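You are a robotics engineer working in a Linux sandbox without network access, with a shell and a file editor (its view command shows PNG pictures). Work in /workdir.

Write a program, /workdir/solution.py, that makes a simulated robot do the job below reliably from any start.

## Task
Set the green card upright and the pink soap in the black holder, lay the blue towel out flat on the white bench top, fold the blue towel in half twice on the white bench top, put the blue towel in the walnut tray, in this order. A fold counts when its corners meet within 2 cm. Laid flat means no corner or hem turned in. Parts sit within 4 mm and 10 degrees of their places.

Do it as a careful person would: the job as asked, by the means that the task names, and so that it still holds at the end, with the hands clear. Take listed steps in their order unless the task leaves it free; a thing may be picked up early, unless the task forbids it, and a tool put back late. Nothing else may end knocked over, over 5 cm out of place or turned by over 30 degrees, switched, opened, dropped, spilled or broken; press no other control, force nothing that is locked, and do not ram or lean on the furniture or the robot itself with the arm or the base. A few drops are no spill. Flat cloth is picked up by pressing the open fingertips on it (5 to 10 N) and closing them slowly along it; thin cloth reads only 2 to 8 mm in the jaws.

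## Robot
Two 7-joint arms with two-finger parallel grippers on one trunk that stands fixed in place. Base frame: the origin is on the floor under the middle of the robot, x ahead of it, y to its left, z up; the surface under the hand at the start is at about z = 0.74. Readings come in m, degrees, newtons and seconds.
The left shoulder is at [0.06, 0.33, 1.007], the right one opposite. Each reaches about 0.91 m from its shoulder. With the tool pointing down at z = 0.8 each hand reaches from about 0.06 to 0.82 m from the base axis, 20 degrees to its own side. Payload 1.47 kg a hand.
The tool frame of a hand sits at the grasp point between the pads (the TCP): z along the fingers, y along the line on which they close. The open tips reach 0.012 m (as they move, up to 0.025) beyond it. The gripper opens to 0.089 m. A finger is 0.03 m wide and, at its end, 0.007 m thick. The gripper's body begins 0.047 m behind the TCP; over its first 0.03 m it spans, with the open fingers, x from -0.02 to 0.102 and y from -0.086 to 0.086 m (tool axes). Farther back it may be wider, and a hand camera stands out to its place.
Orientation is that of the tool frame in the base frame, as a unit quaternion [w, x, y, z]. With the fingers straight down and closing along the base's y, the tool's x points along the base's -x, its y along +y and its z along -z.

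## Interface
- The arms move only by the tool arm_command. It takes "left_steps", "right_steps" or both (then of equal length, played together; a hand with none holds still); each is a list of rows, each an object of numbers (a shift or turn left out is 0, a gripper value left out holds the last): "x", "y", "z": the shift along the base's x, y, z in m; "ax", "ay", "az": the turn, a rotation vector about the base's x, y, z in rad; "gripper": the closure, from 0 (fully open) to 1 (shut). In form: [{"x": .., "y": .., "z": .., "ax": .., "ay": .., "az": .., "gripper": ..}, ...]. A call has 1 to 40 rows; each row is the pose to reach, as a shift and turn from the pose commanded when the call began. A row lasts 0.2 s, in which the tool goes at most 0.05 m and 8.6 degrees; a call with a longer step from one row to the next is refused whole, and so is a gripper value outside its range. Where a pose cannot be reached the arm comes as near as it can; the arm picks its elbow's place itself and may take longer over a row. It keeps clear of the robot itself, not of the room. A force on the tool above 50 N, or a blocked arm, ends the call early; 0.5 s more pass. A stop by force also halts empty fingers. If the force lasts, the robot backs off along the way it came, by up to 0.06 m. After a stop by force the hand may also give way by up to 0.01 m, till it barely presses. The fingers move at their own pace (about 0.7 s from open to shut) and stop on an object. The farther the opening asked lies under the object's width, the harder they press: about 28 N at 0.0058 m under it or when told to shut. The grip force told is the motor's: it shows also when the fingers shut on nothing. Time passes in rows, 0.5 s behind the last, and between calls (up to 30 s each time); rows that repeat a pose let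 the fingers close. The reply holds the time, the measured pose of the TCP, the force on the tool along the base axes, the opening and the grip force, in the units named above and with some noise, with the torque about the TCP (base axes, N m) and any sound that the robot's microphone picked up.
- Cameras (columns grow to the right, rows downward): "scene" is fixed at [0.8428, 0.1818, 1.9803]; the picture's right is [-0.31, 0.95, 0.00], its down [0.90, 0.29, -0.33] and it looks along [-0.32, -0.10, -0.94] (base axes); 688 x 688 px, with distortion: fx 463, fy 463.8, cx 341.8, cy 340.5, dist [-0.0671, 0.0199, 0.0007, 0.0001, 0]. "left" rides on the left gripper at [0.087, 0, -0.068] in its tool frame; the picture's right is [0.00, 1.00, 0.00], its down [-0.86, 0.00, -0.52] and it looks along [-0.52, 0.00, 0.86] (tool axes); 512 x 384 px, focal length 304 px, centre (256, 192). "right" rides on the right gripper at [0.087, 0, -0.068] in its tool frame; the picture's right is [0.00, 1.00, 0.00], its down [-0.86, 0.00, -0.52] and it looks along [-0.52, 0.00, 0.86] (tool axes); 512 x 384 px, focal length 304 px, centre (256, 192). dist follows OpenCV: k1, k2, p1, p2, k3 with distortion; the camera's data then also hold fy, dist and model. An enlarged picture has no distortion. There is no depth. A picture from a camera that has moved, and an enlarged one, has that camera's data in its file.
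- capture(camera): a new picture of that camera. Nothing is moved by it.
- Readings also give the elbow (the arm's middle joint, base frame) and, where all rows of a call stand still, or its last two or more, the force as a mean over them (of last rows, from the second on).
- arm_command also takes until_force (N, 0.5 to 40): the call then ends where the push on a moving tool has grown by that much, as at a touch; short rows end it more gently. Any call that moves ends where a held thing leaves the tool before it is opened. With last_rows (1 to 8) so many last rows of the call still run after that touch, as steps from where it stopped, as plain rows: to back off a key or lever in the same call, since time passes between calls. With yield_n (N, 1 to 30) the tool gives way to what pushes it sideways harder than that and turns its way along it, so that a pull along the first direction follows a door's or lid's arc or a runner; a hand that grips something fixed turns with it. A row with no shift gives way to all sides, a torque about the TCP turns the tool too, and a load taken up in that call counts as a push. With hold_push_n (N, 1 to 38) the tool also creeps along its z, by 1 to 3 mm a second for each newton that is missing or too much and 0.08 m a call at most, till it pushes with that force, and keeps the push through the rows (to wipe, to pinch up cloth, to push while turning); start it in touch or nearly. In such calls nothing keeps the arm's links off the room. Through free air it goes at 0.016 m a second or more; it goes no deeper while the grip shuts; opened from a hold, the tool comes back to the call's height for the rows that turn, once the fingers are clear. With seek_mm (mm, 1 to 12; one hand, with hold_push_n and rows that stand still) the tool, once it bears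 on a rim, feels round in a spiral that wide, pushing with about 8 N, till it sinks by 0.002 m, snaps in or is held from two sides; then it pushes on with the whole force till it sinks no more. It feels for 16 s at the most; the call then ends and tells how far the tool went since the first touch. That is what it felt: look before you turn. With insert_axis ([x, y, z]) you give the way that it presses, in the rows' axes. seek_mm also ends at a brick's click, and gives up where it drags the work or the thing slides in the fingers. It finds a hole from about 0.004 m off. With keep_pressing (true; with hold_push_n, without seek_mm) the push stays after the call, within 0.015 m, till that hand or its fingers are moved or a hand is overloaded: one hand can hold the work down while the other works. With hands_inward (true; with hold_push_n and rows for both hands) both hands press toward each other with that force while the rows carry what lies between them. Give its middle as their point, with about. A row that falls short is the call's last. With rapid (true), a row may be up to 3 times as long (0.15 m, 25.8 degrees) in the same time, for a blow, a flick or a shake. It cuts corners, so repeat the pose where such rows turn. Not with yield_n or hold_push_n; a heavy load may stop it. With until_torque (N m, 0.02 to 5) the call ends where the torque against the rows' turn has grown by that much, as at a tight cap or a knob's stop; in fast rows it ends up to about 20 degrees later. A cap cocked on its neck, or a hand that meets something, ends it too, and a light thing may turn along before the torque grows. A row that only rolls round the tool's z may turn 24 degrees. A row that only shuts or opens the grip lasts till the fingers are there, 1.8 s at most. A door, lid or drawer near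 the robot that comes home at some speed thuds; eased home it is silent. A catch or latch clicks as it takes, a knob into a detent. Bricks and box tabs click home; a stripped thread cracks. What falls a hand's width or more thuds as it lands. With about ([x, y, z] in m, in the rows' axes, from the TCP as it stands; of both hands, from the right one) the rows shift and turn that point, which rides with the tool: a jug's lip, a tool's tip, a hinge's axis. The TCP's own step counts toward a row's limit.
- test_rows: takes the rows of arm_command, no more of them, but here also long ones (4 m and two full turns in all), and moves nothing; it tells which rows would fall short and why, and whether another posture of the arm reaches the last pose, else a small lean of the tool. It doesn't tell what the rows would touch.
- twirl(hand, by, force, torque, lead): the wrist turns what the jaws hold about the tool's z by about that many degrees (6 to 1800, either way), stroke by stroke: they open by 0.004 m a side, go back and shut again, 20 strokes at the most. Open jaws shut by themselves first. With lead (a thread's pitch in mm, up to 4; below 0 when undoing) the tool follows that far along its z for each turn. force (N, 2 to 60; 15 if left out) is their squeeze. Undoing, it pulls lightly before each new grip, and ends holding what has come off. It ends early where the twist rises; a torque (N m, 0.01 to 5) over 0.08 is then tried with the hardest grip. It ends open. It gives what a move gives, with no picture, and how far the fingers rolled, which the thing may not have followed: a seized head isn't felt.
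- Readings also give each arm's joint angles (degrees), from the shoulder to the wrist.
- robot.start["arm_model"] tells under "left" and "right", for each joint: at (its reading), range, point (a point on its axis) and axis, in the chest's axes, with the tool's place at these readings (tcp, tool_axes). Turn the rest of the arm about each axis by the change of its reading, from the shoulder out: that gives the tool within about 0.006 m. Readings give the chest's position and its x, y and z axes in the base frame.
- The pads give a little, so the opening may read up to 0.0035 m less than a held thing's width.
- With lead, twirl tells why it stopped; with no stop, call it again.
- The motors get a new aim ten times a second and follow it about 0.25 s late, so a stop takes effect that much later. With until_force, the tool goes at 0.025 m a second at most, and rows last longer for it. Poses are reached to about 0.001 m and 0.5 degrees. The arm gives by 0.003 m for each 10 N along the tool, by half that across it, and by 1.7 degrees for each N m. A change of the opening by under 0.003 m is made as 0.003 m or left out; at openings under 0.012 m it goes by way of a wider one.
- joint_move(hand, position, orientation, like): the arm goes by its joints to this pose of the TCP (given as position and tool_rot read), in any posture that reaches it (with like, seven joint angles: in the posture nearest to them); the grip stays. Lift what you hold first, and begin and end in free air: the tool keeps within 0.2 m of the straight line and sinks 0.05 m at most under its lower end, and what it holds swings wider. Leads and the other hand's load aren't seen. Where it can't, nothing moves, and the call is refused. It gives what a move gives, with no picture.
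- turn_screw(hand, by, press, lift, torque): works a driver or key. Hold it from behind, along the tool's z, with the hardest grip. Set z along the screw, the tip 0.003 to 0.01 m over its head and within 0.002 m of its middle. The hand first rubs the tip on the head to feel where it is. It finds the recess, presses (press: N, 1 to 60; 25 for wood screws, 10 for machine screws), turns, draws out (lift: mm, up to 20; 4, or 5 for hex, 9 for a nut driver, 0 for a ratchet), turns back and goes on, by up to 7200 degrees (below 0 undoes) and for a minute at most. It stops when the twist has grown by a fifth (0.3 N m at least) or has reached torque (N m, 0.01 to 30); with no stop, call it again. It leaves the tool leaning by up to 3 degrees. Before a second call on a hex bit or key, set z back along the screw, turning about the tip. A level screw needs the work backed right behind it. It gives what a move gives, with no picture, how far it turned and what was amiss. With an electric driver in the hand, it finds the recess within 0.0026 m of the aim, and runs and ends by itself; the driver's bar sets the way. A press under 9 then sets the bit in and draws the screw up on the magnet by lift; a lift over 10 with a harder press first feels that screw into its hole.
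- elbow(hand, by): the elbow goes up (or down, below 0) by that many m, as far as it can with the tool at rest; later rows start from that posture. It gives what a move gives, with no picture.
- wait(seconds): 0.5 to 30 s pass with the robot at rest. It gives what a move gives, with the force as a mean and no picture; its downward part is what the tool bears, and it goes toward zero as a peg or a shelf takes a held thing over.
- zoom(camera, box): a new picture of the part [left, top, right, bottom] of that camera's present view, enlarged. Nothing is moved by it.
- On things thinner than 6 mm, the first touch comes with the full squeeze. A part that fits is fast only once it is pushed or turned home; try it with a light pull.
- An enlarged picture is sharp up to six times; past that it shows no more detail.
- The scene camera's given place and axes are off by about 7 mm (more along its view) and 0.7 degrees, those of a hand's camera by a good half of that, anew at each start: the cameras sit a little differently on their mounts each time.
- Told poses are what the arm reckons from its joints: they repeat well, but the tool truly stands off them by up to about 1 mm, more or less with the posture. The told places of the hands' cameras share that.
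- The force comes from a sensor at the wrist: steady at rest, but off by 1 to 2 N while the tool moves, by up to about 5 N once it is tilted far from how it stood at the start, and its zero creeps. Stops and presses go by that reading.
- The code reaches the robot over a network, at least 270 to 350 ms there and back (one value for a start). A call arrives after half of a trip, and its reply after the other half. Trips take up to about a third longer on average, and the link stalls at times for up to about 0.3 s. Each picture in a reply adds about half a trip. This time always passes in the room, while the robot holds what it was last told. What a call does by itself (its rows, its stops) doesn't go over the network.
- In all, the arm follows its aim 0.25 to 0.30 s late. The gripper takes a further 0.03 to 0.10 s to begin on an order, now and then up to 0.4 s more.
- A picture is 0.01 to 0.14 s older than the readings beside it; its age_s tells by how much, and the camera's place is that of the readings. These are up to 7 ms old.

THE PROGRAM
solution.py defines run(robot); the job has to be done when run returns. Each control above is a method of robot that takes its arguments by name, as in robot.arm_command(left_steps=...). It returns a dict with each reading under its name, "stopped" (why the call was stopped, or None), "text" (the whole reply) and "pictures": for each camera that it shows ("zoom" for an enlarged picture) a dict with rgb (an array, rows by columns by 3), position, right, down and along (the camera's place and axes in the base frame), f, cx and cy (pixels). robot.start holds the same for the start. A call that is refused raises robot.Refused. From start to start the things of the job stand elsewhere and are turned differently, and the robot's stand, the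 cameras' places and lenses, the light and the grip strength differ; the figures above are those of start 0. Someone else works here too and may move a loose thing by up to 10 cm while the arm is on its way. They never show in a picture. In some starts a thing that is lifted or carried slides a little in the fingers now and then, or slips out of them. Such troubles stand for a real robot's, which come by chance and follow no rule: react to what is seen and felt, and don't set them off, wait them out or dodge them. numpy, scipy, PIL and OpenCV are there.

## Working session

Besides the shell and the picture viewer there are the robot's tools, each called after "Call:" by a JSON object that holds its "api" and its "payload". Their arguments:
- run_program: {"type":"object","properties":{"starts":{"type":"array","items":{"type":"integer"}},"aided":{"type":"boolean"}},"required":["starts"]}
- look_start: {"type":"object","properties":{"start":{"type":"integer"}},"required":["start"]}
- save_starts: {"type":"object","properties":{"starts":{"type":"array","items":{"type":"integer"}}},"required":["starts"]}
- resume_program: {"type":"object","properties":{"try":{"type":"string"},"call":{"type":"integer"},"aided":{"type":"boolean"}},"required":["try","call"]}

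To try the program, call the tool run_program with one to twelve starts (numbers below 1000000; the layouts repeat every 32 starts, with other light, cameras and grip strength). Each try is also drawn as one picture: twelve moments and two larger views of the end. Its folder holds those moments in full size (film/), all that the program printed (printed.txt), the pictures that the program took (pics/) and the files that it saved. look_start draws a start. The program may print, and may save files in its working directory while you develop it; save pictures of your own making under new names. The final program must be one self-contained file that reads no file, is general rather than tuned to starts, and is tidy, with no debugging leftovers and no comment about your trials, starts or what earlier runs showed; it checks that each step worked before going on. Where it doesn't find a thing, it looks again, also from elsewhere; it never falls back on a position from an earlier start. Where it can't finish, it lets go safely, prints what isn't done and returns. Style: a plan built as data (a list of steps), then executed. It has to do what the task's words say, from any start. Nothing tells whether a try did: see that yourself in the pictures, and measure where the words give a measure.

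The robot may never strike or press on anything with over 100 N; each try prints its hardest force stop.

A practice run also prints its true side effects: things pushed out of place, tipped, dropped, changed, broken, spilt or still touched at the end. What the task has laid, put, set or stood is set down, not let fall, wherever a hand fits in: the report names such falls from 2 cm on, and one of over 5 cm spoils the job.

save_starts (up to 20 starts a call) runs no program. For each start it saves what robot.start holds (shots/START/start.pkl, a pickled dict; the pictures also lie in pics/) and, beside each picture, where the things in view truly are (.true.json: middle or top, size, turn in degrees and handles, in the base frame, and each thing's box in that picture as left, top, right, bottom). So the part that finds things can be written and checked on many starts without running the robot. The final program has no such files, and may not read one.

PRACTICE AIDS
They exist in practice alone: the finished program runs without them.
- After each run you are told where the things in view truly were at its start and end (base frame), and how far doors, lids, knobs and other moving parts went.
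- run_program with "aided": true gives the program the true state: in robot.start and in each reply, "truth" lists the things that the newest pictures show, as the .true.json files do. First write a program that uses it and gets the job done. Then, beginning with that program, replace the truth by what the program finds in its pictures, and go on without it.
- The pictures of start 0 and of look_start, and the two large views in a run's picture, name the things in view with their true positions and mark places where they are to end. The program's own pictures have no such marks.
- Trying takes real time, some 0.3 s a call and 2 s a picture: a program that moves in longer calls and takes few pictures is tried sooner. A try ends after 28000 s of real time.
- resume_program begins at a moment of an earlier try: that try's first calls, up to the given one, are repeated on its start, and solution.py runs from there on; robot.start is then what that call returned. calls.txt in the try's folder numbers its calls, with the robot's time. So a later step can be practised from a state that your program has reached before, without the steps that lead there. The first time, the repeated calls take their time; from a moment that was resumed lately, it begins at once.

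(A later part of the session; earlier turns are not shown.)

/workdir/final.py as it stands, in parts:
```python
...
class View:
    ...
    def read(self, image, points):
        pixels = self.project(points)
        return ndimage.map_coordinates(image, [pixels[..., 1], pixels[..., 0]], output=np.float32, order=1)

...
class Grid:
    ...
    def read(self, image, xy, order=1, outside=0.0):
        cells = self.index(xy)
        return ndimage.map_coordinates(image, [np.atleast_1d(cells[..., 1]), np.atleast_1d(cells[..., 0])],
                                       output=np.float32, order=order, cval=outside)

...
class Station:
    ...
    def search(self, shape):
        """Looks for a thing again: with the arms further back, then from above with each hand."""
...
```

```bash
cd /workdir && sed -n '/STEP 5/,/FAILED/p' runs/140_start177/log.txt | cut -c1-260 | head -70; cat t60.py | head -40; grep -n "SPRING" src_v*/j_fold.py | grep "=" | cut -c1-140 | grep "SPRING ="; grep -n "def dev_over" -A22 dev.py; grep -n "def dev_measure" -A16 dev.py
```

```text
[404 rt582] CK 172 STEP 5 fold the blue towel in half again
[404 rt583] look 173 area 0.51 open 0.52 | 0.0 #1 d1 | 0.0 #0 d221 | 0.3 #2 d215 | 2.0 #0 d2
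  tray gap 0.04538717572647526
[404 rt584] look 174 area 0.51 open 0.52 | 0.0 #1 d1 | 0.0 #0 d221 | 0.2 #2 d215 | 1.8 #0 d2
  second fold [(np.float64(7.8), {'right': (0.022,), 'left': (8, -20)}, {'right': 180, 'left': 180})]
  close 177 left doubt 0.1 moved [-7. -4.] #2 d220.5
  close 178 right doubt 0.1 moved [-1. -2.] #1 d2.3
[425.7 rt600] pinched lean [14, 20]  l: p=[ 0.479 -0.242  0.75 ] F=[-0.5 -1.7  8.7] o=0.0088 r: p=[ 0.638 -0.21   0.745] F=[ 0.6 -2.   7.3] o=0.0133
  close 182 left doubt 0.2 moved [ -7. -13.] #0 d226.1
  close 183 right doubt 10.4 moved [-7. -2.] #0 d5.4
  OVER rel [[-1, 0], [-8, -62], [-5, -62]] z [5, 15, 67, 76] hands [[-26, -56], [-189, -62]] seen [-4.0, 4.0] base [621.0, 42.0] [0.0133, 0.0077]
  layers 188 right est [[3, 14], [3, 14], [1, 14]] 14.5 | true [[0, -1], [-3, 21], [-6, 6]] SPREAD 21.8 top err [-2, 1]
  overhang [ 0.  20.1] [-3.5  4.1] [ 0.  18.5]
  survey {'tray': [622, -427], 'card': [391, 129], 'lder': [419, 131], 'soap': [441, 131]}
[446 rt630] look 193 area 0.27 open 0.27 | 0.5 #2 d258 | 3.5 #0 d133 | 3.7 #2 d218 | 5.3 #1 d2
  sides [139.9 221.5 153.8 217.3] filled 1.078 yaw 10 [ 0.519 -0.032]
[446 rt630] TRUE layers [[0, 0], [0, -1], [-2, 21], [-6, 6]] z [3, 9, 15, 23] # [3, 0, 1, 2] SPREAD 21.8 open 0.27 top 0.778
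  plain True
[446 rt631] look 194 area 0.27 open 0.27 | 0.6 #2 d258 | 3.6 #2 d218 | 3.8 #0 d133 | 5.1 #1 d2
  layers 196 right est [[3, 15], [3, 15], [3, 15]] 15.6 | true [[0, -1], [-2, 21], [-6, 6]] SPREAD 21.8 top err [-1, 0]
  GAP 20.1 TRUE 21.8 kept base err [-3, 1] top err [-1, 0] outer err [-3, 0] [[0, -1], [-2, 21], [-6, 6]]
FAILED fold the blue towel in half again
[674 rt979] CK 284 STEP 5 fold the blue towel in half again
[674 rt980] look 285 area 0.51 open 0.51 | 0.0 #0 d1 | 0.0 #0 d221 | 0.1 #1 d216 | 0.2 #2 d1
  tray gap 0.05843242257560595
[674 rt982] look 286 area 0.51 open 0.51 | 0.0 #0 d1 | 0.0 #0 d221 | 0.1 #1 d216 | 0.2 #2 d1
  second fold [(np.float64(7.1), {'right': (0.022,), 'left': (0, -20)}, {'right': 180, 'left': 180})]
  close 289 left doubt 0.0 moved [-6. -5.] #1 d222.1
  close 290 right doubt 0.0 moved [ 0. -3.] #1 d0.7
[697.0 rt999] pinched lean [14, 14]  l: p=[ 0.466 -0.227  0.746] F=[ 0.6 -1.5  7.5] o=0.008 r: p=[ 0.626 -0.202  0.745] F=[ 0.8 -0.8  7.7] o=0.0109
  close 294 left doubt 0.1 moved [-5. -7.] #3 d224.9
  close 295 right doubt 1.0 moved [ 1. -5.] #0 d1.0
  OVER rel [[0, -4], [-3, -68], [-5, -67]] z [3, 16, 58, 78] hands [[-25, -62], [-186, -63]] seen [1.0, 1.0] base [618.0, 55.0] [0.01, 0.0071]
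  layers 300 right est [[3, 14], [2, 15], [2, 15]] 15.4 | true [[1, -3], [0, 21], [-1, 3]] SPREAD 24.3 top err [-3, 3]
  overhang [ 0.  20.6] [-4.1  5.3] [ 0.  20.6]
  survey {'tray': [623, -426], 'card': [391, 130], 'lder': [419, 131], 'soap': [441, 131]}
[717 rt1034] look 305 area 0.27 open 0.28 | 0.8 #3 d258 | 3.1 #3 d134 | 3.1 #2 d2 | 3.9 #2 d219
  sides [142.1 220.2 158.5 215. ] filled 1.092 yaw 6 [ 0.514 -0.013]
[717 rt1034] TRUE layers [[0, 0], [1, -3], [-1, 21], [-1, 3]] z [3, 9, 14, 27] # [0, 3, 2, 1] SPREAD 24.3 open 0.28 top 0.778
  plain True
[717 rt1035] look 306 area 0.27 open 0.28 | 3.1 #2 d2 | 3.3 #3 d257 | 3.5 #3 d134 | 3.8 #2 d218
  layers 308 right est [[1, 16], [0, 18], [0, 18]] 17.7 | true [[1, -3], [-1, 21], [-1, 3]] SPREAD 24.3 top err [-1, 0]
  GAP 20.6 TRUE 24.3 kept base err [0, 0] top err [-1, 0] outer err [-1, -1] [[1, -3], [-1, 21], [-1, 3]]
FAILED fold the blue towel in half again
[896 rt1313] CK 376 STEP 5 fold the blue towel in half again
[896 rt1314] look 377 area 0.51 open 0.51 | 0.0 #3 d2 | 0.0 #0 d223 | 0.0 #1 d1 | 0.2 #2 d214
  tray gap 0.05726326043813025
[896 rt1315] look 378 area 0.51 open 0.51 | 0.0 #3 d2 | 0.0 #0 d223 | 0.0 #1 d1 | 0.2 #2 d214
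  second fold [(np.float64(6.7), {'right': (0.022,), 'left': (8, 0)}, {'right': 180, 'left': 180})]
  close 381 left doubt 0.0 moved [-6. -3.] #2 d219.2
  close 382 right doubt 5.7 moved [-4. -4.] #2 d1.4
[922.8 rt1344] pinched lean [14, 21]  l: p=[ 0.456 -0.222  0.747] F=[ 0.7 -0.3  8.5] o=0.0068 r: p=[ 0.619 -0.204  0.744] F=[ 0.5 -2.   8.1] o=0.0112
  close 388 left doubt 2.2 moved [-4.  9.] #2 d214.5
  close 389 right doubt 2.0 moved [-4.  3.] #1 d2.3
[935.5 rt1361] pinched lean [14, 15]  l: p=[ 0.456 -0.21   0.746] F=[ 1.5 -1.4  7.8] o=0.0109 r: p=[ 0.62  -0.197  0.744] F=[ 0.6 -1.1  6.7] o=0.0112
  close 393 left doubt 1.3 moved [-4.  3.] #0 d226.1
  close 394 right doubt 0.3 moved [3. 6.] #3 d0.8
  OVER rel [[0, -2], [-5, -72], [-5, -74]] z [3, 11, 58, 82] hands [[-25, -67], [-189, -68]] seen [0.0, 1.0] base [625.0, 60.0] [0.01, 0.0092]
  layers 399 right est [[10, 16], [9, 17], [7, 18]] 19.6 | true [[0, -2], [3, -2], [-5, -21]] SPREAD 21.2 top err [-4, 3]
  overhang [0.7 0. ] [ -9.  -18.6] [0.7 0. ]
[956 rt1390] look 402 area 0.26 open 0.27 | 0.4 #2 d247 | 1.5 #2 d130 | 3.1 #3 d1 | 5.1 #2 d215
  layers 404 right est [[9, 21], [8, 22], [6, 23]] 23.9 | true [[0, -2], [3, -2], [-5, -21]] SPREAD 21.2 top err [-2, -2]
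  GAP 24.4 TRUE 21.2 kept base err [1, 0] top err [-2, -2] outer err [-1, 0] [[0, -2], [3, -2], [-5, -21]]
  layers 409 right est [[6, 18], [6, 18], [5, 19]] 19.6 | true [[0, -2], [2, -1], [-4, -20]] SPREAD 20.2 top err [0, 0]
  GAP 19.8 TRUE 20.2 kept base err [1, -1] top err [0, 0] outer err [0, -1] [[0, -2], [2, -1], [-4, -20]]
  layers 414 right est [[5, 17], [4, 19], [4, 19]] 19.3 | true [[0, -2], [2, -1], [-2, -20]] SPREAD 20.0 top err [0, -1]
  GAP 19.4 TRUE 20.0 kept base err [2, -2] top err [0, -1] outer err [0, -2] [[0, -2], [2, -1], [-2, -20]]
[987 rt1424] look 416 area 0.26 open 0.27 | 0.2 #2 d252 | 2.3 #2 d131 | 3.0 #3 d1
[987 rt1425] look 417 area 0.26 open 0.27 | 0.2 #2 d250 | 2.1 #2 d130 | 3.0 #1 d2
  carrier [(np.float64(20.019496002992632), 'left', 180), (np.float64(16.176155071638572), 'right', 180)]
import re,glob,ast,numpy as np
for d in sorted(glob.glob('runs/13[89]_*')):
    L=open(d+'/log.txt').read().splitlines(); last=None; pend=None; step=None
    for l in L:
        m=re.search(r'STEP (\d)',l)
        if m: step=int(m[1])
        if 'carrier' in l: pend=dict(c=min(float(x) for x in re.findall(r'float64\(([\d.]+)\)',l)),step=step)
        if pend is not None and 'pinched' in l:
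            o=re.findall(r'([lr]): p=\[([^\]]*)\].*?o=([\d.]+)',l); h=min(o,key=lambda x:float(x[1].split()[2])); pend.update(h=h[0],o=float(h[2]),p=h[1],lean=re.search(r'lean \[(.*?)\]',l)[1])
        m=re.search(r'layers \d+ (left|right) est (\[\[.*?\]\]) ([\d.]+) \| true (\[\[.*?\]\]) SPREAD ([\d.]+)',l)
        if m:
            T=np.array(ast.literal_eval(m[4]))
            if pend is not None and last is not None and len(T)==3 and len(last)==3:
                print(d[5:],'TRAY' if pend['step']==6 else 'lift',pend.get('h'),'o%.1f'%(1000*pend.get('o',0)),'c%.0f'%pend['c'],last.tolist(),'d',(T-last).tolist(),'est',m[3],'true',m[5])
            pend=None; last=T
src_v1/j_fold.py:9:    SPRING = (0.041, 0.058)   # how far an edge springs forward when it is let go, in the first and the second fold
src_v2/j_fold.py:9:    SPRING = (0.041, 0.058)   # how far an edge springs forward when it is let go, in the first and the second fold
src_v3/j_fold.py:9:    SPRING = (0.040, 0.064)   # how far an edge springs forward when it is let go, in the first and the second fold
src_v4/j_fold.py:9:    SPRING = (0.040, 0.065)   # how far an edge springs forward when it is let go, in the first and the second fold
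src_v5/j_fold.py:19:    SPRING = (0.040, 0.062)   # how far an edge springs forward when it is let go, in the first and the second fold
234:def dev_over(F,bases):
235-    rig=F.rig
236-    if not truth(rig,'blue towel'): return
237-    far=max(F.cloth.holding,key=lambda h:rig.position(h)[0]); rig.call('capture',camera=far)
238-    C=np.array(truth(rig,'blue towel')['own_corners']); R=rot2(F.cloth.yaw); o=np.argsort(C[:,2])
239-    if spread(C)<0.15:
240-        log('  OVER rel',((C[o]-C[o[0]])[1:,:2]@R*1000).round().astype(int).tolist(),'z',((C[o,2]-TOP)*1000).round().astype(int).tolist(),'hands',[((rig.position(h)-C[o[0]])[:2]@R*1000).round().astype(int).tolist() for h in (far,other(far))],"seen",((bases[far].tip-C[o[0],:2])@R*1000).round().tolist(),'base',(C[o[0],:2]*1000).round().tolist(),[rig.opening(h) for h in (far,other(far))])
241-def fold2_only(robot):
242-    st,_=station(robot); c=Cloth(st); dev_begin(st,c); F=Folder(c); F.second_fold(); lay(st.rig,'LANDED'); return F
243-def dev_film(F):
244-    if X.get('film'): F.rig.call('capture',camera=max(HANDS,key=lambda h:F.rig.position(h)[0]))
245-def dev_release(F,starts):
246-    rig=F.rig
247-    if not X.get('rel'): return
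248-    P={h:rig.pose(h) for h in HANDS}; way=at_height(unit(sum(P[h].position-starts[h].position for h in HANDS)[:2]),0)
249-    rig.play({h:[p.but(way*f+UP*u,opening=o) for f,u,o in X['rel']] for h,p in P.items()}); F.cloth.holding.clear(); rig.rise(HANDS,TOP+0.14)
250-def quick2(robot):
251-    st,_=station(robot); c=Cloth(st); dev_begin(st,c); F=Folder(c); F.second_fold(); lay(st.rig,'LANDED'); return F
252-def nudge(rig,h,C,d,F,op,tilt,inx=0.025,gap=0.004,n=4):
253-    # left finger's inner face `gap` beyond the top layer's edge
254-    P=Pose(at_height(C[3,:2]+(-inx,gap-op/2),TOP+0.026),0,(0,-tilt),opening=op)
255-    rig.travel({h:P},TOP+0.06)
256-    rig.play({h:[P]*3+[P.but((0,d*s/2,0),opening=op-d*s) for s in np.linspace(0,1,n+1)[1:]]+[P.but((0,d/2,0))]},hold_push_n=F); show(rig,'nudged')
222:def dev_measure(F,tips):
223-    t=truth(F.rig,'blue towel')
224-    if not t: return
225-    if t['lies_open']>0.7: return log('  TRUE open',t['lies_open'],'top',t['top_z'])
226-    dev_fold(F,'TRUE')
227-def dev_end(st,c,left):
228-    log(f'[{st.rig.state["clock"]:.0f} rt{time.time()-T0:.0f}] END',[s.words for s in left])
229-def lay(rig,tag,order=None):
230-    t=truth(rig,'blue towel'); C=np.array(t['own_corners']); o=np.array(order if order is not None else np.argsort(C[:,2]))
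231-    log(f'[{rig.state["clock"]:.0f} rt{time.time()-T0:.0f}]',tag,'base',(C[o[0],:2]*1000).round(1).tolist(),'rel',((C[o]-C[o[0]])[1:,:2]*1000).round().astype(int).tolist(),'z',((C[o,2]-TOP)*1000).round().astype(int).tolist(),'SPREAD %.1f'%(spread(C)*1000),'top',t['top_z'])
232-    return C[o]
233-class Stop(BaseException): pass
234-def dev_over(F,bases):
235-    rig=F.rig
236-    if not truth(rig,'blue towel'): return
237-    far=max(F.cloth.holding,key=lambda h:rig.position(h)[0]); rig.call('capture',camera=far)
238-    C=np.array(truth(rig,'blue towel')['own_corners']); R=rot2(F.cloth.yaw); o=np.argsort(C[:,2])
```

```bash
cd /workdir && cat > t63.py <<'EOF'
import re,glob,ast,numpy as np,pickle
rows=[]
for d in sorted(glob.glob('runs/13[6-9]_*')+glob.glob('runs/14*_*')):
    try: L=open(d+'/log.txt').read().splitlines()
    except: continue
    cur=None
    for l in L:
        if 'second fold [' in l:
            cur=dict(run=d[5:].replace('start',''))
            m=re.search(r"\{'(\w+)': \(([\d.]+),\)(?:, '(\w+)': \((-?\d+), (-?\d+)\))?\}, (\{.*?\})",l)
            cur.update(far=m[1][0],lean=m[4],swing=m[5],fac=''.join(str(v//180) for v in ast.literal_eval(m[6]).values()),npinch=0)
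        elif cur is not None and 'pinched' in l:
            o={a:float(c) for a,b,c in re.findall(r'([lr]): p=\[([^\]]*)\].*?o=([\d.]+)',l)}
            cur['po']=o[cur['far']]; cur['pl']=re.search(r'lean \[(.*?)\]',l)[1]; cur['npinch']+=1
        elif cur is not None and 'OVER' in l:
            m=re.search(r'rel (\[\[.*?\]\]) z (\[.*?\]) hands (\[\[.*?\]\]) seen (\[.*?\]) base (\[.*?\]) (\[.*?\])',l)
            if m: cur.update(rel=ast.literal_eval(m[1]),z=ast.literal_eval(m[2]),hands=ast.literal_eval(m[3]),seen=ast.literal_eval(m[4]),base=ast.literal_eval(m[5]),op=ast.literal_eval(m[6]))
        elif cur is not None and 'rel' in cur and 'layers' in l and 'true' in l:
            m=re.search(r'true (\[\[.*?\]\]) SPREAD ([\d.]+)',l)
            cur['T']=ast.literal_eval(m[1]); cur['S']=float(m[2]); rows.append(cur); cur=None
pickle.dump(rows,open('v/f2.pkl','wb'))
for r in rows:
    T=r['T']; hy=r['hands'][0][1]
    if len(T)<3: continue
    inner,top=(T[1],T[2]) if T[1][1]>T[2][1] else (T[2],T[1])
    print(f"{r['run']:8s} {r['far']} {r['fac']} l{r['lean']:>2} s{r['swing']:>3} [{r['pl']:6s}] n{r['npinch']} po {r['po']*1000:4.1f} op {r['op'][0]*1000:4.1f} {r['op'][1]*1000:4.1f} hy {hy:4d} {r['hands'][1][1]:4d} held {r['rel'][1][1]-hy:3d} {r['rel'][2][1]-hy:3d} z {r['z'][2]:2d} {r['z'][3]:2d} | spring inner {inner[1]-hy:3d} top {top[1]-hy:3d} D {inner[1]-top[1]:2d} l1 {T[0][1]:2d} x {inner[0]:3d} {top[0]:3d} S {r['S']}") if r['lean'] else None
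EOF
python3 t63.py
```

```text
136_66   r 11 l 0 s  0 [14, 0 ] n1 po 10.1 op 10.1  8.9 hy  -62  -68 held  -5  -5 z 57 71 | spring inner  69 top  45 D 24 l1 -2 x   0   1 S 24.0
136_66   r 11 l 0 s  0 [14, 0 ] n1 po  9.6 op  9.1  9.1 hy  -62  -69 held  -5  -3 z 57 65 | spring inner  62 top  44 D 18 l1  0 x   6   0 S 19.0
136_70   l 11 l 8 s  0 [14, 8 ] n1 po 12.1 op 12.1  8.5 hy  -64  -66 held  -6  -7 z 68 77 | spring inner  67 top  49 D 18 l1  0 x   4   3 S 17.3
136_71   l 11 l 0 s  0 [14, 0 ] n1 po 10.0 op  9.6  8.4 hy  -65  -66 held  -4  -2 z 57 68 | spring inner  78 top  59 D 19 l1 -1 x   9  10 S 19.1
136_72   r 11 l16 s  0 [14, 16] n1 po 10.9 op 10.4  6.8 hy  -61  -65 held  -6  -9 z 63 77 | spring inner  72 top  52 D 20 l1 -2 x  -2  -4 S 20.2
136_76   r 11 l 0 s  0 [14, 2 ] n1 po 11.2 op 10.9 10.4 hy  -61  -69 held  -6  -7 z 59 78 | spring inner  69 top  49 D 20 l1  1 x  10   8 S 20.0
136_78   r 11 l 0 s  0 [14, 0 ] n1 po  8.4 op  7.6  7.2 hy  -64  -68 held   0  -3 z 65 79 | spring inner  72 top  33 D 39 l1 -1 x  -3  -3 S 39.1
136_78   r 11 l 0 s  0 [14, 0 ] n1 po 10.0 op  9.6  6.0 hy  -66  -70 held  -4  -3 z 57 70 | spring inner  73 top  54 D 19 l1  0 x   0  -1 S 19.0
136_83   r 11 l 0 s  0 [14, 0 ] n1 po  9.6 op  9.3  5.2 hy  -65  -67 held  -3  -3 z 57 64 | spring inner  60 top  42 D 18 l1 -6 x   9   0 S 23.2
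136_83   r 11 l 0 s  0 [14, 0 ] n1 po 10.7 op 10.7 11.9 hy  -64  -64 held  -4  -4 z 57 72 | spring inner  63 top  44 D 19 l1 -4 x   5  -3 S 20.9
136_91   r 10 l 8 s-40 [14, 16] n1 po  9.2 op  8.7  4.8 hy  -62  -58 held  -4  -3 z 55 67 | spring inner  -5 top  -5 D  0 l1 -2 x  11  10 S 68.0
136_91   r 11 l 8 s-20 [14, 27] n1 po 10.8 op 10.3  8.0 hy  -60  -60 held  -4  -5 z 55 78 | spring inner  81 top  62 D 19 l1  0 x   6   5 S 21.6
136_93   r 11 l16 s-40 [14, 37] n1 po 10.4 op 10.4  4.8 hy  -61  -61 held  -4  -7 z 56 76 | spring inner  33 top  23 D 10 l1  0 x  12  12 S 39.6
136_95   l 11 l 8 s  0 [14, 8 ] n1 po 10.3 op 10.3  4.9 hy  -63  -63 held  -4  -4 z 58 74 | spring inner  11 top   4 D  7 l1  1 x  -1   3 S 60.1
136_95   l 11 l 8 s  0 [14, 8 ] n1 po 11.8 op 11.8  9.5 hy  -61  -63 held  -6  -4 z 67 73 | spring inner  70 top  55 D 15 l1  3 x  -1   2 S 15.0
137_107  r 11 l 0 s-20 [14, 15] n1 po  7.2 op  5.2  7.6 hy  -54  -56 held  -4  -1 z 61 61 | spring inner  71 top  30 D 41 l1 11 x  -2  -2 S 41.0
137_112  r 11 l 0 s  0 [14, 10] n1 po  6.9 op  4.3 11.2 hy  -68  -69 held   1   1 z 60 79 | spring inner  59 top  27 D 32 l1  8 x   9   5 S 51.0
137_112  l 11 l 8 s  0 [17, 13] n1 po 13.2 op 12.7  9.7 hy  -58  -66 held -15  -4 z 55 59 | spring inner  63 top  46 D 17 l1  8 x  -1  -2 S 20.0
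137_113  r 11 l 8 s  0 [14, 24] n1 po  7.2 op  6.1  8.6 hy  -54  -57 held  -2   2 z 67 78 | spring inner  65 top  47 D 18 l1 12 x  -4  -9 S 19.0
137_113  r 11 l 8 s  0 [14, 23] n2 po  7.9 op  7.6 11.9 hy  -47  -57 held   1  -4 z 66 74 | spring inner  56 top  56 D  0 l1 25 x  12  -4 S 29.2
137_126  r 11 l 0 s  0 [14, 17] n1 po  8.5 op  6.5 12.9 hy  -54  -59 held  -2  -2 z 59 78 | spring inner  64 top  27 D 37 l1 10 x  -4  -9 S 37.3
137_66   r 11 l 0 s  0 [14, 10] n1 po  8.9 op  8.4 10.1 hy  -53  -61 held  -1   1 z 66 76 | spring inner  65 top  48 D 17 l1 10 x   4   2 S 17.0
137_91   r 11 l 8 s-20 [14, 37] n1 po  6.9 op  3.9  8.5 hy  -53  -55 held  -3   1 z 55 80 | spring inner  61 top  35 D 26 l1  9 x   0  -7 S 27.0
138_129  r 11 l 0 s  0 [14, 10] n1 po  8.5 op  8.2  7.5 hy  -67  -70 held  -3  -1 z 58 64 | spring inner  67 top  49 D 18 l1 -2 x   1  -5 S 19.0
138_131  r 11 l 0 s  0 [14, 10] n1 po  9.6 op  9.1 10.1 hy  -65  -68 held  -5  -4 z 57 68 | spring inner  68 top  47 D 21 l1  0 x  -2  -1 S 21.0
138_132  r 11 l 0 s  0 [14, 10] n1 po  9.2 op  8.4  8.7 hy  -67  -70 held  -3  -2 z 58 65 | spring inner  66 top  46 D 20 l1 -2 x   5  -2 S 21.5
138_133  r 11 l 0 s  0 [14, 10] n1 po 11.2 op 11.2  7.6 hy  -69  -69 held  -6  -5 z 56 72 | spring inner  70 top  49 D 21 l1 -5 x   1   2 S 21.1
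138_138  l 11 l 0 s  0 [14, 10] n1 po 10.8 op 10.8 10.0 hy  -67  -69 held  -3  -5 z 55 76 | spring inner  67 top  45 D 22 l1 -4 x   5   2 S 22.0
138_143  r 11 l 0 s  0 [14, 12] n1 po  9.6 op  9.2  9.2 hy  -65  -66 held  -4  -4 z 57 68 | spring inner  68 top  48 D 20 l1 -1 x   8   7 S 20.0
138_146  l 11 l 8 s  0 [15, 13] n1 po  9.7 op  9.4  8.3 hy  -65  -60 held  -5  -3 z 55 67 | spring inner  65 top  48 D 17 l1  0 x   2   0 S 17.1
138_148  r 11 l 0 s  0 [14, 10] n1 po 13.2 op 13.5 10.5 hy  -62  -64 held  -9  -8 z 66 73 | spring inner  66 top  46 D 20 l1 -2 x   2   3 S 20.0
138_150  r 11 l 0 s  0 [14, 10] n1 po 10.8 op 10.4  9.7 hy  -69  -70 held  -5  -5 z 58 73 | spring inner  70 top  47 D 23 l1  0 x   0  -2 S 23.0
138_151  r 11 l 0 s  0 [14, 10] n1 po  9.7 op  9.2  7.7 hy  -65  -68 held  -3  -2 z 59 68 | spring inner  65 top  48 D 17 l1 -1 x   8   1 S 18.4
139_160  r 11 l 0 s  0 [14, 10] n2 po  6.3 op  5.9 11.2 hy  -67  -72 held   0   2 z 78 91 | spring inner  60 top  41 D 19 l1 -3 x   2   6 S 26.7
139_162  r 11 l 0 s  0 [14, 10] n1 po 11.3 op 10.7  9.9 hy  -62  -68 held  -6  -5 z 58 75 | spring inner  65 top  45 D 20 l1 -2 x   3   5 S 20.1
139_166  l 11 l 0 s  0 [14, 10] n1 po  9.2 op  8.2  8.2 hy  -65  -68 held  -5  -2 z 54 78 | spring inner  60 top  40 D 20 l1 -3 x  13   6 S 26.0
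139_167  l 11 l 0 s  0 [14, 10] n1 po 11.2 op 10.9  9.9 hy  -62  -62 held  -5  -4 z 56 69 | spring inner  84 top  64 D 20 l1 -1 x   1   7 S 23.0
139_168  r 11 l 0 s-20 [14, 14] n1 po  9.5 op  9.1  6.5 hy  -63  -69 held  -3  -3 z 57 68 | spring inner  70 top  45 D 25 l1  0 x   9  10 S 24.3
139_169  l 11 l 0 s  0 [14, 10] n1 po  9.7 op  9.4  9.4 hy  -63  -62 held  -3  -3 z 57 67 | spring inner  69 top  52 D 17 l1 -1 x   5   3 S 16.8
139_171  r 11 l 8 s  0 [14, 16] n2 po 10.8 op 10.8 12.0 hy  -59  -62 held  -5  -6 z 58 74 | spring inner  61 top  43 D 18 l1  1 x   7   7 S 18.0
139_172  r 11 l 8 s  0 [14, 23] n1 po 10.9 op 10.9  8.8 hy  -64  -67 held  -6  -6 z 56 73 | spring inner  62 top  43 D 19 l1 -5 x  10  10 S 23.3
139_173  r 11 l 0 s  0 [14, 10] n1 po  9.9 op  9.9 12.0 hy  -64  -67 held  -5  -4 z 56 73 | spring inner  72 top  52 D 20 l1 -2 x  -8  -3 S 20.6
139_174  r 11 l 0 s  0 [14, 10] n1 po  9.9 op  8.8  9.2 hy  -57  -60 held  -2  -2 z 67 80 | spring inner  62 top  42 D 20 l1  1 x   3   5 S 20.1
139_176  r 11 l 0 s  0 [14, 10] n1 po 10.8 op 10.8  9.7 hy  -62  -64 held  -5  -5 z 57 74 | spring inner  66 top  47 D 19 l1 -1 x   2   4 S 19.1
140_161  r 11 l 0 s  0 [14, 10] n1 po  9.6 op  9.2  6.4 hy  -59  -64 held  -5  -4 z 57 67 | spring inner  73 top  56 D 17 l1 -2 x   2   1 S 17.0
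140_165  r 11 l 0 s  0 [14, 10] n1 po 10.2 op 10.2  9.9 hy  -61  -60 held  -4  -5 z 57 75 | spring inner  80 top  60 D 20 l1 -2 x   6   3 S 21.1
140_165  r 11 l 0 s  0 [14, 10] n1 po  9.9 op  9.3  9.6 hy  -70  -72 held  -3  -2 z 58 69 | spring inner  78 top  54 D 24 l1 -6 x  -4  -2 S 24.1
140_169  l 11 l 0 s  0 [14, 10] n1 po 13.7 op 13.3  9.4 hy  -61  -60 held  -9  -6 z 69 77 | spring inner  78 top  62 D 16 l1 -2 x  -1   1 S 19.6
140_169  l 11 l 0 s  0 [14, 10] n1 po 10.9 op 10.5  9.7 hy  -62  -62 held  -2  -6 z 66 74 | spring inner  79 top  59 D 20 l1  0 x  -6  -8 S 20.4
140_169  l 11 l 0 s  0 [14, 10] n1 po  9.0 op  9.0  9.4 hy  -67  -68 held  -1  -2 z 64 65 | spring inner  69 top  51 D 18 l1 -2 x   1  -1 S 18.7
140_177  r 11 l 8 s-20 [14, 20] n1 po 13.3 op 13.3  7.7 hy  -56  -62 held  -6  -6 z 67 76 | spring inner  77 top  62 D 15 l1 -1 x  -3  -6 S 21.8
140_177  r 11 l 0 s-20 [14, 14] n1 po 10.9 op 10.0  7.1 hy  -62  -63 held  -6  -5 z 58 78 | spring inner  83 top  65 D 18 l1 -3 x   0  -1 S 24.3
140_177  r 11 l 8 s  0 [14, 15] n2 po 11.2 op 10.0  9.2 hy  -67  -68 held  -5  -7 z 58 82 | spring inner  65 top  46 D 19 l1 -2 x   3  -5 S 21.2
140_179  r 11 l 0 s  0 [14, 15] n1 po  8.9 op  8.4  8.4 hy  -58  -55 held  -3  -2 z 55 65 | spring inner  87 top  68 D 19 l1 -2 x  -1 -12 S 31.4
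140_184  r 11 l 0 s  0 [14, 10] n1 po  9.3 op  8.7  9.9 hy  -59  -61 held  -3  -3 z 58 68 | spring inner  68 top  47 D 21 l1 -1 x  -5  -5 S 21.0
140_184  r 11 l 0 s  0 [14, 10] n1 po 10.5 op  9.9 10.8 hy  -59  -64 held  -4  -4 z 60 75 | spring inner  64 top  47 D 17 l1 -1 x  -5  -3 S 17.1
140_185  r 11 l 0 s  0 [14, 10] n1 po  7.6 op  7.1  9.7 hy  -63  -63 held  -1   2 z 71 83 | spring inner  67 top  51 D 16 l1  0 x  -3  -3 S 16.0
140_187  r 11 l 8 s-20 [14, 37] n1 po 11.2 op 10.8  8.0 hy  -57  -55 held  -6  -5 z 56 76 | spring inner  85 top  67 D 18 l1 -1 x   1   2 S 29.3
140_187  r 10 l 8 s-40 [14, 23] n2 po  9.2 op  8.8  4.4 hy  -65  -65 held  -3  -3 z 60 70 | spring inner  82 top  59 D 23 l1 -3 x   2   3 S 23.0
140_188  l 11 l 0 s  0 [14, 10] n1 po  9.6 op  9.2 10.0 hy  -62  -60 held  -4  -4 z 57 67 | spring inner  64 top  45 D 19 l1 -2 x   2   1 S 19.2
140_190  r 10 l 0 s-40 [14, 13] n2 po  9.9 op  9.1  3.9 hy  -60  -60 held  -4  -3 z 56 66 | spring inner  -1 top  -3 D  2 l1 -1 x   5   5 S 62.8
140_191  l 11 l 0 s  0 [14, 10] n1 po 10.8 op 10.4  6.8 hy  -63  -64 held  -6  -5 z 56 78 | spring inner  16 top   8 D  8 l1 -2 x  -9  -4 S 55.1
140_191  l 11 l 0 s  0 [14, 10] n1 po 12.4 op 12.4  9.2 hy  -54  -58 held  -5  -7 z 57 79 | spring inner  65 top  53 D 12 l1 30 x  -9  -2 S 32.0
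```

```bash
cd /workdir && sed -i "s#runs/13\[89\]_\*'))#runs/13[6-9]_*')+glob.glob('runs/14*_*'))#" t60.py && python3 t60.py | cut -c1-150; grep -n "def dev_begin" -A25 dev.py; grep -n "def dev_step" -A22 dev.py; sed -n 1,30p dev.py
```

```text
136_start66 lift r o9.6 c16 [[3, -2], [0, 7], [1, -17]] d [[-2, 2], [6, -7], [-1, -1]] est 20.6 true 19.0
136_start70 TRAY r o18.0 c25 [[2, 0], [4, 3], [3, -15]] d [[0, -1], [1, -1], [2, 7]] est 9.8 true 10.2
136_start71 TRAY l o17.5 c27 [[7, -1], [9, 13], [10, -6]] d [[1, 1], [5, 7], [7, 9]] est 15.8 true 24.8
136_start72 lift r o9.6 c25 [[-1, -2], [-2, 11], [-4, -9]] d [[-14, -6], [-6, -13], [16, -22]] est 55.2 true 35.5
136_start78 lift r o18.4 c17 [[0, -1], [-3, 8], [-3, -31]] d [[1, 1], [0, 1], [2, 4]] est 34.7 true 36.0
136_start78 TRAY r o15.6 c28 [[2, 0], [0, 7], [-1, -12]] d [[1, 2], [1, 2], [-1, 9]] est 12.8 true 12.5
136_start83 lift r o10.7 c16 [[1, -6], [9, -5], [0, -23]] d [[0, 2], [-4, 4], [-3, 3]] est 21.3 true 20.9
136_start83 TRAY r o18.3 c24 [[1, -4], [5, -1], [-3, -20]] d [[-1, 5], [1, 7], [3, 13]] est 14.2 true 14.0
137_start112 TRAY r o18.3 c24 [[-2, 8], [-1, 5], [-2, -12]] d [[0, -5], [3, -7], [4, 2]] est 12.1 true 13.6
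137_start66 TRAY r o15.6 c24 [[-2, 10], [4, 12], [2, -5]] d [[0, -3], [2, -7], [0, -3]] est 13.8 true 15.5
137_start91 lift r o17.3 c16 [[-7, 9], [0, 8], [-7, -18]] d [[-1, -1], [0, -3], [8, -6]] est 27.9 true 33.5
137_start91 TRAY r o17.3 c23 [[-8, 9], [-1, 8], [6, -13]] d [[-2, 6], [0, 8], [-7, 14]] est 12.8 true 18.0
138_start129 lift r o18.0 c17 [[0, -2], [1, 0], [-5, -18]] d [[-1, 0], [-2, -17], [7, 16]] est 17.1 true 17.5
138_start129 lift r o18.0 c17 [[-1, -2], [-1, -17], [2, -2]] d [[1, 0], [4, 15], [0, -14]] est 15.1 true 16.3
138_start129 TRAY r o18.0 c24 [[0, -2], [3, -2], [2, -16]] d [[0, -1], [-1, 0], [-3, 5]] est 9.9 true 11.2
138_start131 lift r o16.3 c17 [[-2, 0], [-2, 3], [-1, -18]] d [[0, -1], [1, -1], [1, 2]] est 16.5 true 18.0
138_start131 lift r o16.8 c17 [[-2, -1], [-1, 2], [0, -16]] d [[-1, 0], [0, -1], [0, 2]] est 12.8 true 15.0
138_start131 TRAY r o16.8 c24 [[-3, -1], [-1, 1], [0, -14]] d [[2, 0], [1, 1], [-2, 7]] est 9.1 true 9.0
138_start132 lift r o18.5 c17 [[2, -2], [5, -1], [-3, -21]] d [[-1, 1], [-1, 2], [3, 4]] est 16.6 true 18.7
138_start132 lift r o15.7 c16 [[1, -1], [4, 1], [0, -17]] d [[0, 1], [1, -1], [2, 0]] est 14.9 true 17.5
138_start132 TRAY r o14.8 c23 [[1, 0], [5, 0], [2, -17]] d [[3, 2], [5, 2], [7, 3]] est 14.8 true 17.1
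138_start132 TRAY r o12.3 c47 [[4, 2], [10, 2], [9, -14]] d [[4, 46], [-1, 76], [-5, 111]] est 31.8 true 97.3
138_start133 lift r o20.4 c17 [[-1, -5], [1, 1], [2, -20]] d [[0, 0], [1, 1], [1, 4]] est 15.1 true 18.2
138_start133 TRAY r o18.4 c24 [[-1, -5], [2, 2], [3, -16]] d [[2, 1], [2, -3], [0, 2]] est 10.0 true 14.4
138_start138 lift l o18.0 c19 [[0, -4], [5, 0], [2, -22]] d [[1, 1], [2, 1], [5, 1]] est 20.3 true 22.4
138_start138 lift l o17.2 c19 [[1, -3], [7, 1], [7, -21]] d [[-2, 1], [0, 1], [0, 3]] est 17.8 true 19.4
138_start143 lift r o16.0 c16 [[3, -1], [8, 2], [7, -18]] d [[0, 1], [1, 1], [1, 5]] est 13.9 true 16.0
138_start143 TRAY r o18.4 c24 [[3, 0], [9, 3], [8, -13]] d [[0, 1], [0, 1], [-1, 7]] est 9.3 true 10.0
138_start146 lift l o16.9 c19 [[1, 0], [2, 0], [0, -17]] d [[-1, 0], [0, 1], [3, 1]] est 15.8 true 17.0
138_start146 lift r o16.9 c17 [[0, 0], [2, 1], [3, -16]] d [[0, 1], [0, 0], [3, 2]] est 15.2 true 16.3
138_start146 TRAY r o18.0 c24 [[0, 1], [2, 1], [6, -14]] d [[4, -2], [4, -1], [4, -3]] est 16.9 true 20.0
138_start148 lift r o17.5 c17 [[1, -2], [2, 4], [3, -16]] d [[0, 0], [0, -1], [1, 2]] est 16.6 true 17.1
138_start148 lift r o18.4 c16 [[1, -2], [2, 3], [4, -14]] d [[0, 0], [1, -1], [1, 2]] est 14.3 true 14.0
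138_start148 TRAY r o21.6 c24 [[1, -2], [3, 2], [5, -12]] d [[3, 1], [4, -2], [1, 4]] est 8.6 true 10.0
138_start150 lift r o18.0 c17 [[-2, 0], [0, 1], [-1, -22]] d [[-1, -1], [-1, -5], [-1, 0]] est 18.3 true 22.1
138_start150 lift r o17.6 c16 [[-3, -1], [-1, -4], [-2, -22]] d [[0, -1], [1, 0], [2, 3]] est 15.5 true 19.2
138_start150 TRAY r o18.7 c24 [[-3, -2], [0, -4], [0, -19]] d [[0, 1], [1, -2], [-3, 4]] est 13.2 true 14.9
138_start151 lift r o16.5 c17 [[4, -1], [8, 0], [1, -17]] d [[-3, -2], [-3, -2], [0, 0]] est 13.9 true 17.0
138_start151 TRAY r o16.1 c24 [[1, -3], [5, -2], [1, -17]] d [[0, -1], [3, 1], [5, -1]] est 15.2 true 19.0
139_start160 lift r o18.2 c17 [[0, -3], [2, -7], [5, -26]] d [[1, 3], [3, 4], [4, 4]] est 21.4 true 23.8
139_start160 lift r o18.5 c17 [[1, 0], [5, -3], [9, -22]] d [[0, 0], [0, 2], [1, 4]] est 16.6 true 20.2
139_start160 TRAY r o16.8 c24 [[1, 0], [6, -1], [11, -15]] d [[3, 1], [1, 5], [0, 5]] est 14.0 true 14.4
139_start162 lift r o17.7 c17 [[2, -2], [3, 3], [4, -17]] d [[-1, 0], [0, -2], [2, 0]] est 16.8 true 18.2
139_start162 lift r o16.8 c16 [[1, -2], [3, 1], [6, -17]] d [[1, -1], [1, -1], [0, 1]] est 13.4 true 17.1
139_start162 TRAY r o16.8 c23 [[2, -3], [4, 0], [6, -16]] d [[2, -3], [4, -4], [1, 2]] est 8.9 true 15.8
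139_start166 lift l o16.7 c19 [[1, -3], [13, -5], [6, -25]] d [[0, 3], [2, 3], [4, 4]] est 18.3 true 23.5
139_start166 lift l o16.7 c19 [[1, 0], [15, -2], [10, -21]] d [[-1, -1], [0, 0], [1, 1]] est 16.1 true 22.6
139_start166 TRAY r o17.3 c25 [[1, 0], [16, -1], [12, -18]] d [[2, 0], [2, 0], [3, 3]] est 12.6 true 21.1
139_start168 lift r o20.9 c16 [[2, 0], [9, 7], [10, -17]] d [[0, 0], [3, -2], [4, -2]] est 21.9 true 24.0
139_start169 lift l o17.9 c19 [[-2, -1], [5, 6], [3, -11]] d [[0, -1], [1, 2], [4, 3]] est 16.1 true 16.5
139_start169 lift l o16.8 c19 [[-2, -2], [6, 8], [7, -8]] d [[1, 2], [3, 3], [4, 4]] est 13.7 true 15.3
139_start169 TRAY l o16.8 c27 [[-1, 0], [9, 11], [11, -4]] d [[3, 2], [0, 11], [1, 14]] est 11.9 true 23.9
139_start171 lift r o18.9 c16 [[2, 1], [7, 2], [7, -16]] d [[1, 0], [1, 1], [4, -1]] est 16.5 true 20.1
139_start171 lift r o18.5 c16 [[3, 1], [8, 3], [11, -17]] d [[0, 1], [0, -1], [1, 1]] est 17.8 true 20.1
139_start171 TRAY r o16.8 c24 [[3, 2], [7, 4], [13, -11]] d [[-8, -13], [-9, -11], [-8, -15]] est 22.8 true 26.7
139_start172 lift r o16.8 c16 [[6, -5], [10, -2], [10, -21]] d [[-1, 1], [-1, -1], [0, 1]] est 16.0 true 22.5
139_start172 lift r o17.1 c16 [[5, -4], [9, -3], [10, -20]] d [[1, 0], [1, 0], [0, 1]] est 12.7 true 21.1
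139_start172 TRAY r o16.8 c24 [[6, -4], [10, -3], [10, -19]] d [[0, -1], [1, -3], [0, 5]] est 11.3 true 17.0
139_start173 lift r o18.4 c17 [[-1, -2], [-8, 8], [-3, -12]] d [[0, 0], [1, 0], [0, 4]] est 18.9 true 16.5
139_start173 lift r o19.2 c17 [[-1, -2], [-7, 8], [-3, -8]] d [[0, 2], [-1, 1], [0, 4]] est 19.3 true 13.9
139_start173 lift r o17.9 c16 [[-1, 0], [-8, 9], [-3, -4]] d [[0, -1], [1, -1], [1, 1]] est 17.9 true 12.1
139_start173 lift r o18.4 c16 [[-1, -1], [-7, 8], [-2, -3]] d [[0, 0], [-1, -1], [2, -2]] est 17.1 true 14.3
139_start173 TRAY r o18.4 c23 [[-1, -1], [-8, 7], [0, -5]] d [[2, -1], [4, -2], [4, 2]] est 12.8 true 11.3
139_start174 lift r o17.2 c17 [[3, 1], [3, 5], [5, -15]] d [[0, -1], [0, -2], [1, 2]] est 15.7 true 16.3
139_start174 lift r o16.7 c16 [[3, 0], [3, 3], [6, -13]] d [[0, -1], [-1, -1], [-2, 1]] est 14.1 true 14.3
139_start174 TRAY r o17.2 c24 [[3, -1], [2, 2], [4, -12]] d [[1, 0], [2, -3], [0, 4]] est 7.4 true 9.2
139_start176 lift r o15.9 c17 [[2, -1], [2, 4], [3, -15]] d [[-1, 0], [0, -1], [1, 1]] est 16.0 true 17.1
139_start176 lift r o17.5 c16 [[1, -1], [2, 3], [4, -14]] d [[1, 0], [1, -1], [0, 1]] est 13.6 true 15.0
139_start176 TRAY r o18.9 c24 [[2, -1], [3, 2], [4, -13]] d [[1, 1], [3, 2], [0, 4]] est 12.3 true 13.0
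140_start161 lift r o16.8 c18 [[-1, -2], [2, 14], [1, -3]] d [[0, 0], [2, 1], [4, 4]] est 15.2 true 17.5
140_start161 TRAY r o16.8 c24 [[-1, -2], [4, 15], [5, 1]] d [[4, 2], [5, 6], [5, 5]] est 14.8 true 22.7
140_start165 lift r o19.8 c17 [[3, -5], [-5, 10], [-4, -9]] d [[-1, 0], [1, 4], [3, -2]] est 25.0 true 25.0
140_start165 lift r o19.2 c16 [[2, -5], [-4, 14], [-1, -11]] d [[1, 2], [1, 2], [2, 5]] est 22.6 true 22.1
140_start169 lift l o16.8 c19 [[0, -2], [-1, -16], [1, 2]] d [[-1, 1], [2, 18], [0, -16]] est 17.1 true 16.3
140_start169 lift l o17.5 c19 [[-1, -1], [1, 2], [1, -14]] d [[1, 0], [0, -1], [1, 1]] est 15.6 true 14.1
140_start177 lift r o16.3 c16 [[0, -2], [2, -1], [-2, -20]] d [[0, 1], [1, 2], [2, 1]] est 21.6 true 20.0
140_start177 lift r o18.4 c16 [[0, -1], [3, 1], [0, -19]] d [[0, 0], [1, 0], [4, 1]] est 20.1 true 19.0
140_start184 lift r o18.0 c16 [[1, -1], [-8, 12], [-5, -6]] d [[1, 2], [4, 4], [3, 4]] est 18.9 true 17.5
140_start184 lift r o17.1 c16 [[2, 1], [-4, 16], [-2, -2]] d [[0, 1], [0, 2], [2, 4]] est 19.3 true 18.7
140_start184 lift r o16.5 c17 [[0, -1], [-5, 5], [-4, -12]] d [[0, 1], [0, 1], [2, -1]] est 21.6 true 19.4
140_start184 lift r o18.0 c16 [[0, 0], [-5, 6], [-2, -13]] d [[0, 0], [1, 0], [5, -1]] est 22.2 true 21.2
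140_start185 TRAY r o15.5 c24 [[-8, 0], [-3, 4], [-3, -12]] d [[2, -3], [5, -5], [4, 1]] est 12.8 true 11.4
140_start188 lift l o16.0 c19 [[3, -2], [2, 2], [1, -17]] d [[0, 2], [0, 2], [1, 3]] est 19.5 true 18.4
140_start188 lift l o16.4 c19 [[3, 0], [2, 4], [2, -14]] d [[1, -1], [1, 0], [2, 0]] est 18.7 true 17.5
140_start188 TRAY r o16.8 c24 [[4, 0], [3, 5], [5, -11]] d [[2, -1], [3, 1], [1, 4]] est 14.0 true 13.0
202:def dev_begin(st,c):
203-    e=st.extra
204-    if isinstance(e,dict): c.centre,c.yaw=e['centre'],e['yaw']
205-    return BEGIN if BEGIN is not None else e['index'] if isinstance(e,dict) else 0
206-STOP_AT=None; MAXT=1500; MAXBACK=1; _seen=[]
207-def dev_step(st,c,index,step):
208-    checkpoint(st,'STEP %d %s'%(index,step.words[:34]),dict(index=index,centre=c.centre,yaw=c.yaw))
209-    _seen.append(index); back=sum(b<a for a,b in zip(_seen,_seen[1:]))
210-    if index==STOP_AT or back>MAXBACK or st.rig.state['clock']-st.rig.robot.start['clock']>MAXT: log('STOPPED'); raise Stop()
211-_run=run
212-def run(robot):
213-    try: _run(robot)
214-    except Stop: pass
215-def dev_dump(F,tag,view,**k):
216-    d={a:getattr(view,a) for a in ('rgb','position','axes','focal','centre','dist','size','clear','cast')}
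217-    pickle.dump(dict(view=d,truth=truth(F.rig,'blue towel'),yaw=F.cloth.yaw,**k),open(f'd_{F.rig.n:03d}_{tag}.pkl','wb'))
218-def dev_after(F,bases):
219-    if not truth(F.rig,'blue towel'): return
220-    for h,b in bases.items():
221-        if h==max(HANDS,key=lambda h:F.rig.position(h)[0]): dev_dump(F,h,F.eyes.look(h,F.station.level_points(b.tip-0.07,b.tip+0.07,2)),base=b.tip,edges=b.edges)
222-def dev_measure(F,tips):
223-    t=truth(F.rig,'blue towel')
224-    if not t: return
225-    if t['lies_open']>0.7: return log('  TRUE open',t['lies_open'],'top',t['top_z'])
226-    dev_fold(F,'TRUE')
227-def dev_end(st,c,left):
207:def dev_step(st,c,index,step):
208-    checkpoint(st,'STEP %d %s'%(index,step.words[:34]),dict(index=index,centre=c.centre,yaw=c.yaw))
209-    _seen.append(index); back=sum(b<a for a,b in zip(_seen,_seen[1:]))
210-    if index==STOP_AT or back>MAXBACK or st.rig.state['clock']-st.rig.robot.start['clock']>MAXT: log('STOPPED'); raise Stop()
211-_run=run
212-def run(robot):
213-    try: _run(robot)
214-    except Stop: pass
215-def dev_dump(F,tag,view,**k):
216-    d={a:getattr(view,a) for a in ('rgb','position','axes','focal','centre','dist','size','clear','cast')}
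217-    pickle.dump(dict(view=d,truth=truth(F.rig,'blue towel'),yaw=F.cloth.yaw,**k),open(f'd_{F.rig.n:03d}_{tag}.pkl','wb'))
218-def dev_after(F,bases):
219-    if not truth(F.rig,'blue towel'): return
220-    for h,b in bases.items():
221-        if h==max(HANDS,key=lambda h:F.rig.position(h)[0]): dev_dump(F,h,F.eyes.look(h,F.station.level_points(b.tip-0.07,b.tip+0.07,2)),base=b.tip,edges=b.edges)
222-def dev_measure(F,tips):
223-    t=truth(F.rig,'blue towel')
224-    if not t: return
225-    if t['lies_open']>0.7: return log('  TRUE open',t['lies_open'],'top',t['top_z'])
226-    dev_fold(F,'TRUE')
227-def dev_end(st,c,left):
228-    log(f'[{st.rig.state["clock"]:.0f} rt{time.time()-T0:.0f}] END',[s.words for s in left])
229-def lay(rig,tag,order=None):
import glob, os, time, json
for _f in sorted(glob.glob('/workdir/src/*.py')):
    exec(compile(open(_f).read(), _f, 'exec'), globals())
np.set_printoptions(precision=4, suppress=True, linewidth=200)
def truth(r, name):
    st = r.state if hasattr(r,'state') else r
    for t in st.get('truth') or []:
        if t['name']==name: return t
def proj(p, X):
    v=np.asarray(X)-p['position']; return np.array([p['cx']+p['f']*(v@p['right'])/(v@p['along']), p['cy']+p['f']*(v@p['down'])/(v@p['along'])])
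def szoom(rig, X, half=0.25):
    p=rig.robot.start['pictures']['scene'] if 'scene' in rig.robot.start['pictures'] else None
    if p is None:
        p=rig.call('capture',camera='scene')['pictures']['scene']; rig.robot.start['pictures']['scene']=p
    u,w=proj(p,X); s=half*p['f']/((np.asarray(X)-p['position'])@p['along'])
    return rig.call('zoom',camera='scene',box=[int(max(u-s,0)),int(max(w-s,0)),int(min(u+s,688)),int(min(w+s,688))])
def log(*a):
    print(*a,file=open('log.txt','a'))
def show(rig, tag):
    s=rig.state
    log(f"[{s['clock']:.1f} rt{time.time()-T0:.0f}] {tag} {(s.get('stopped') or '')[:70]}", *[f"{h[0]}: p={rig.position(h).round(3)} F={rig.force(h)} o={rig.opening(h)}" for h in HANDS])
T0=time.time()

def xpinch(rig, poses, force=6, opening=0.04, n=2):
    rig.move({h:[p.but(z=max(p.position[2]+0.05,0.83),opening=opening),p] for h,p in poses.items()})
    P={h:p.but(z=0.748) for h,p in poses.items()}
    rig.move({h:[p] for h,p in P.items()},speed=0.1)
    P={h:rig.pose(h) for h in poses}
    rig.play({h:[p]*3+[p.but(opening=o) for o in np.linspace(opening,0,n+1)[1:]] for h,p in P.items()},hold_push_n=force); show(rig,'pinched')
def near_heading(rig,h,pos,hd):
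```

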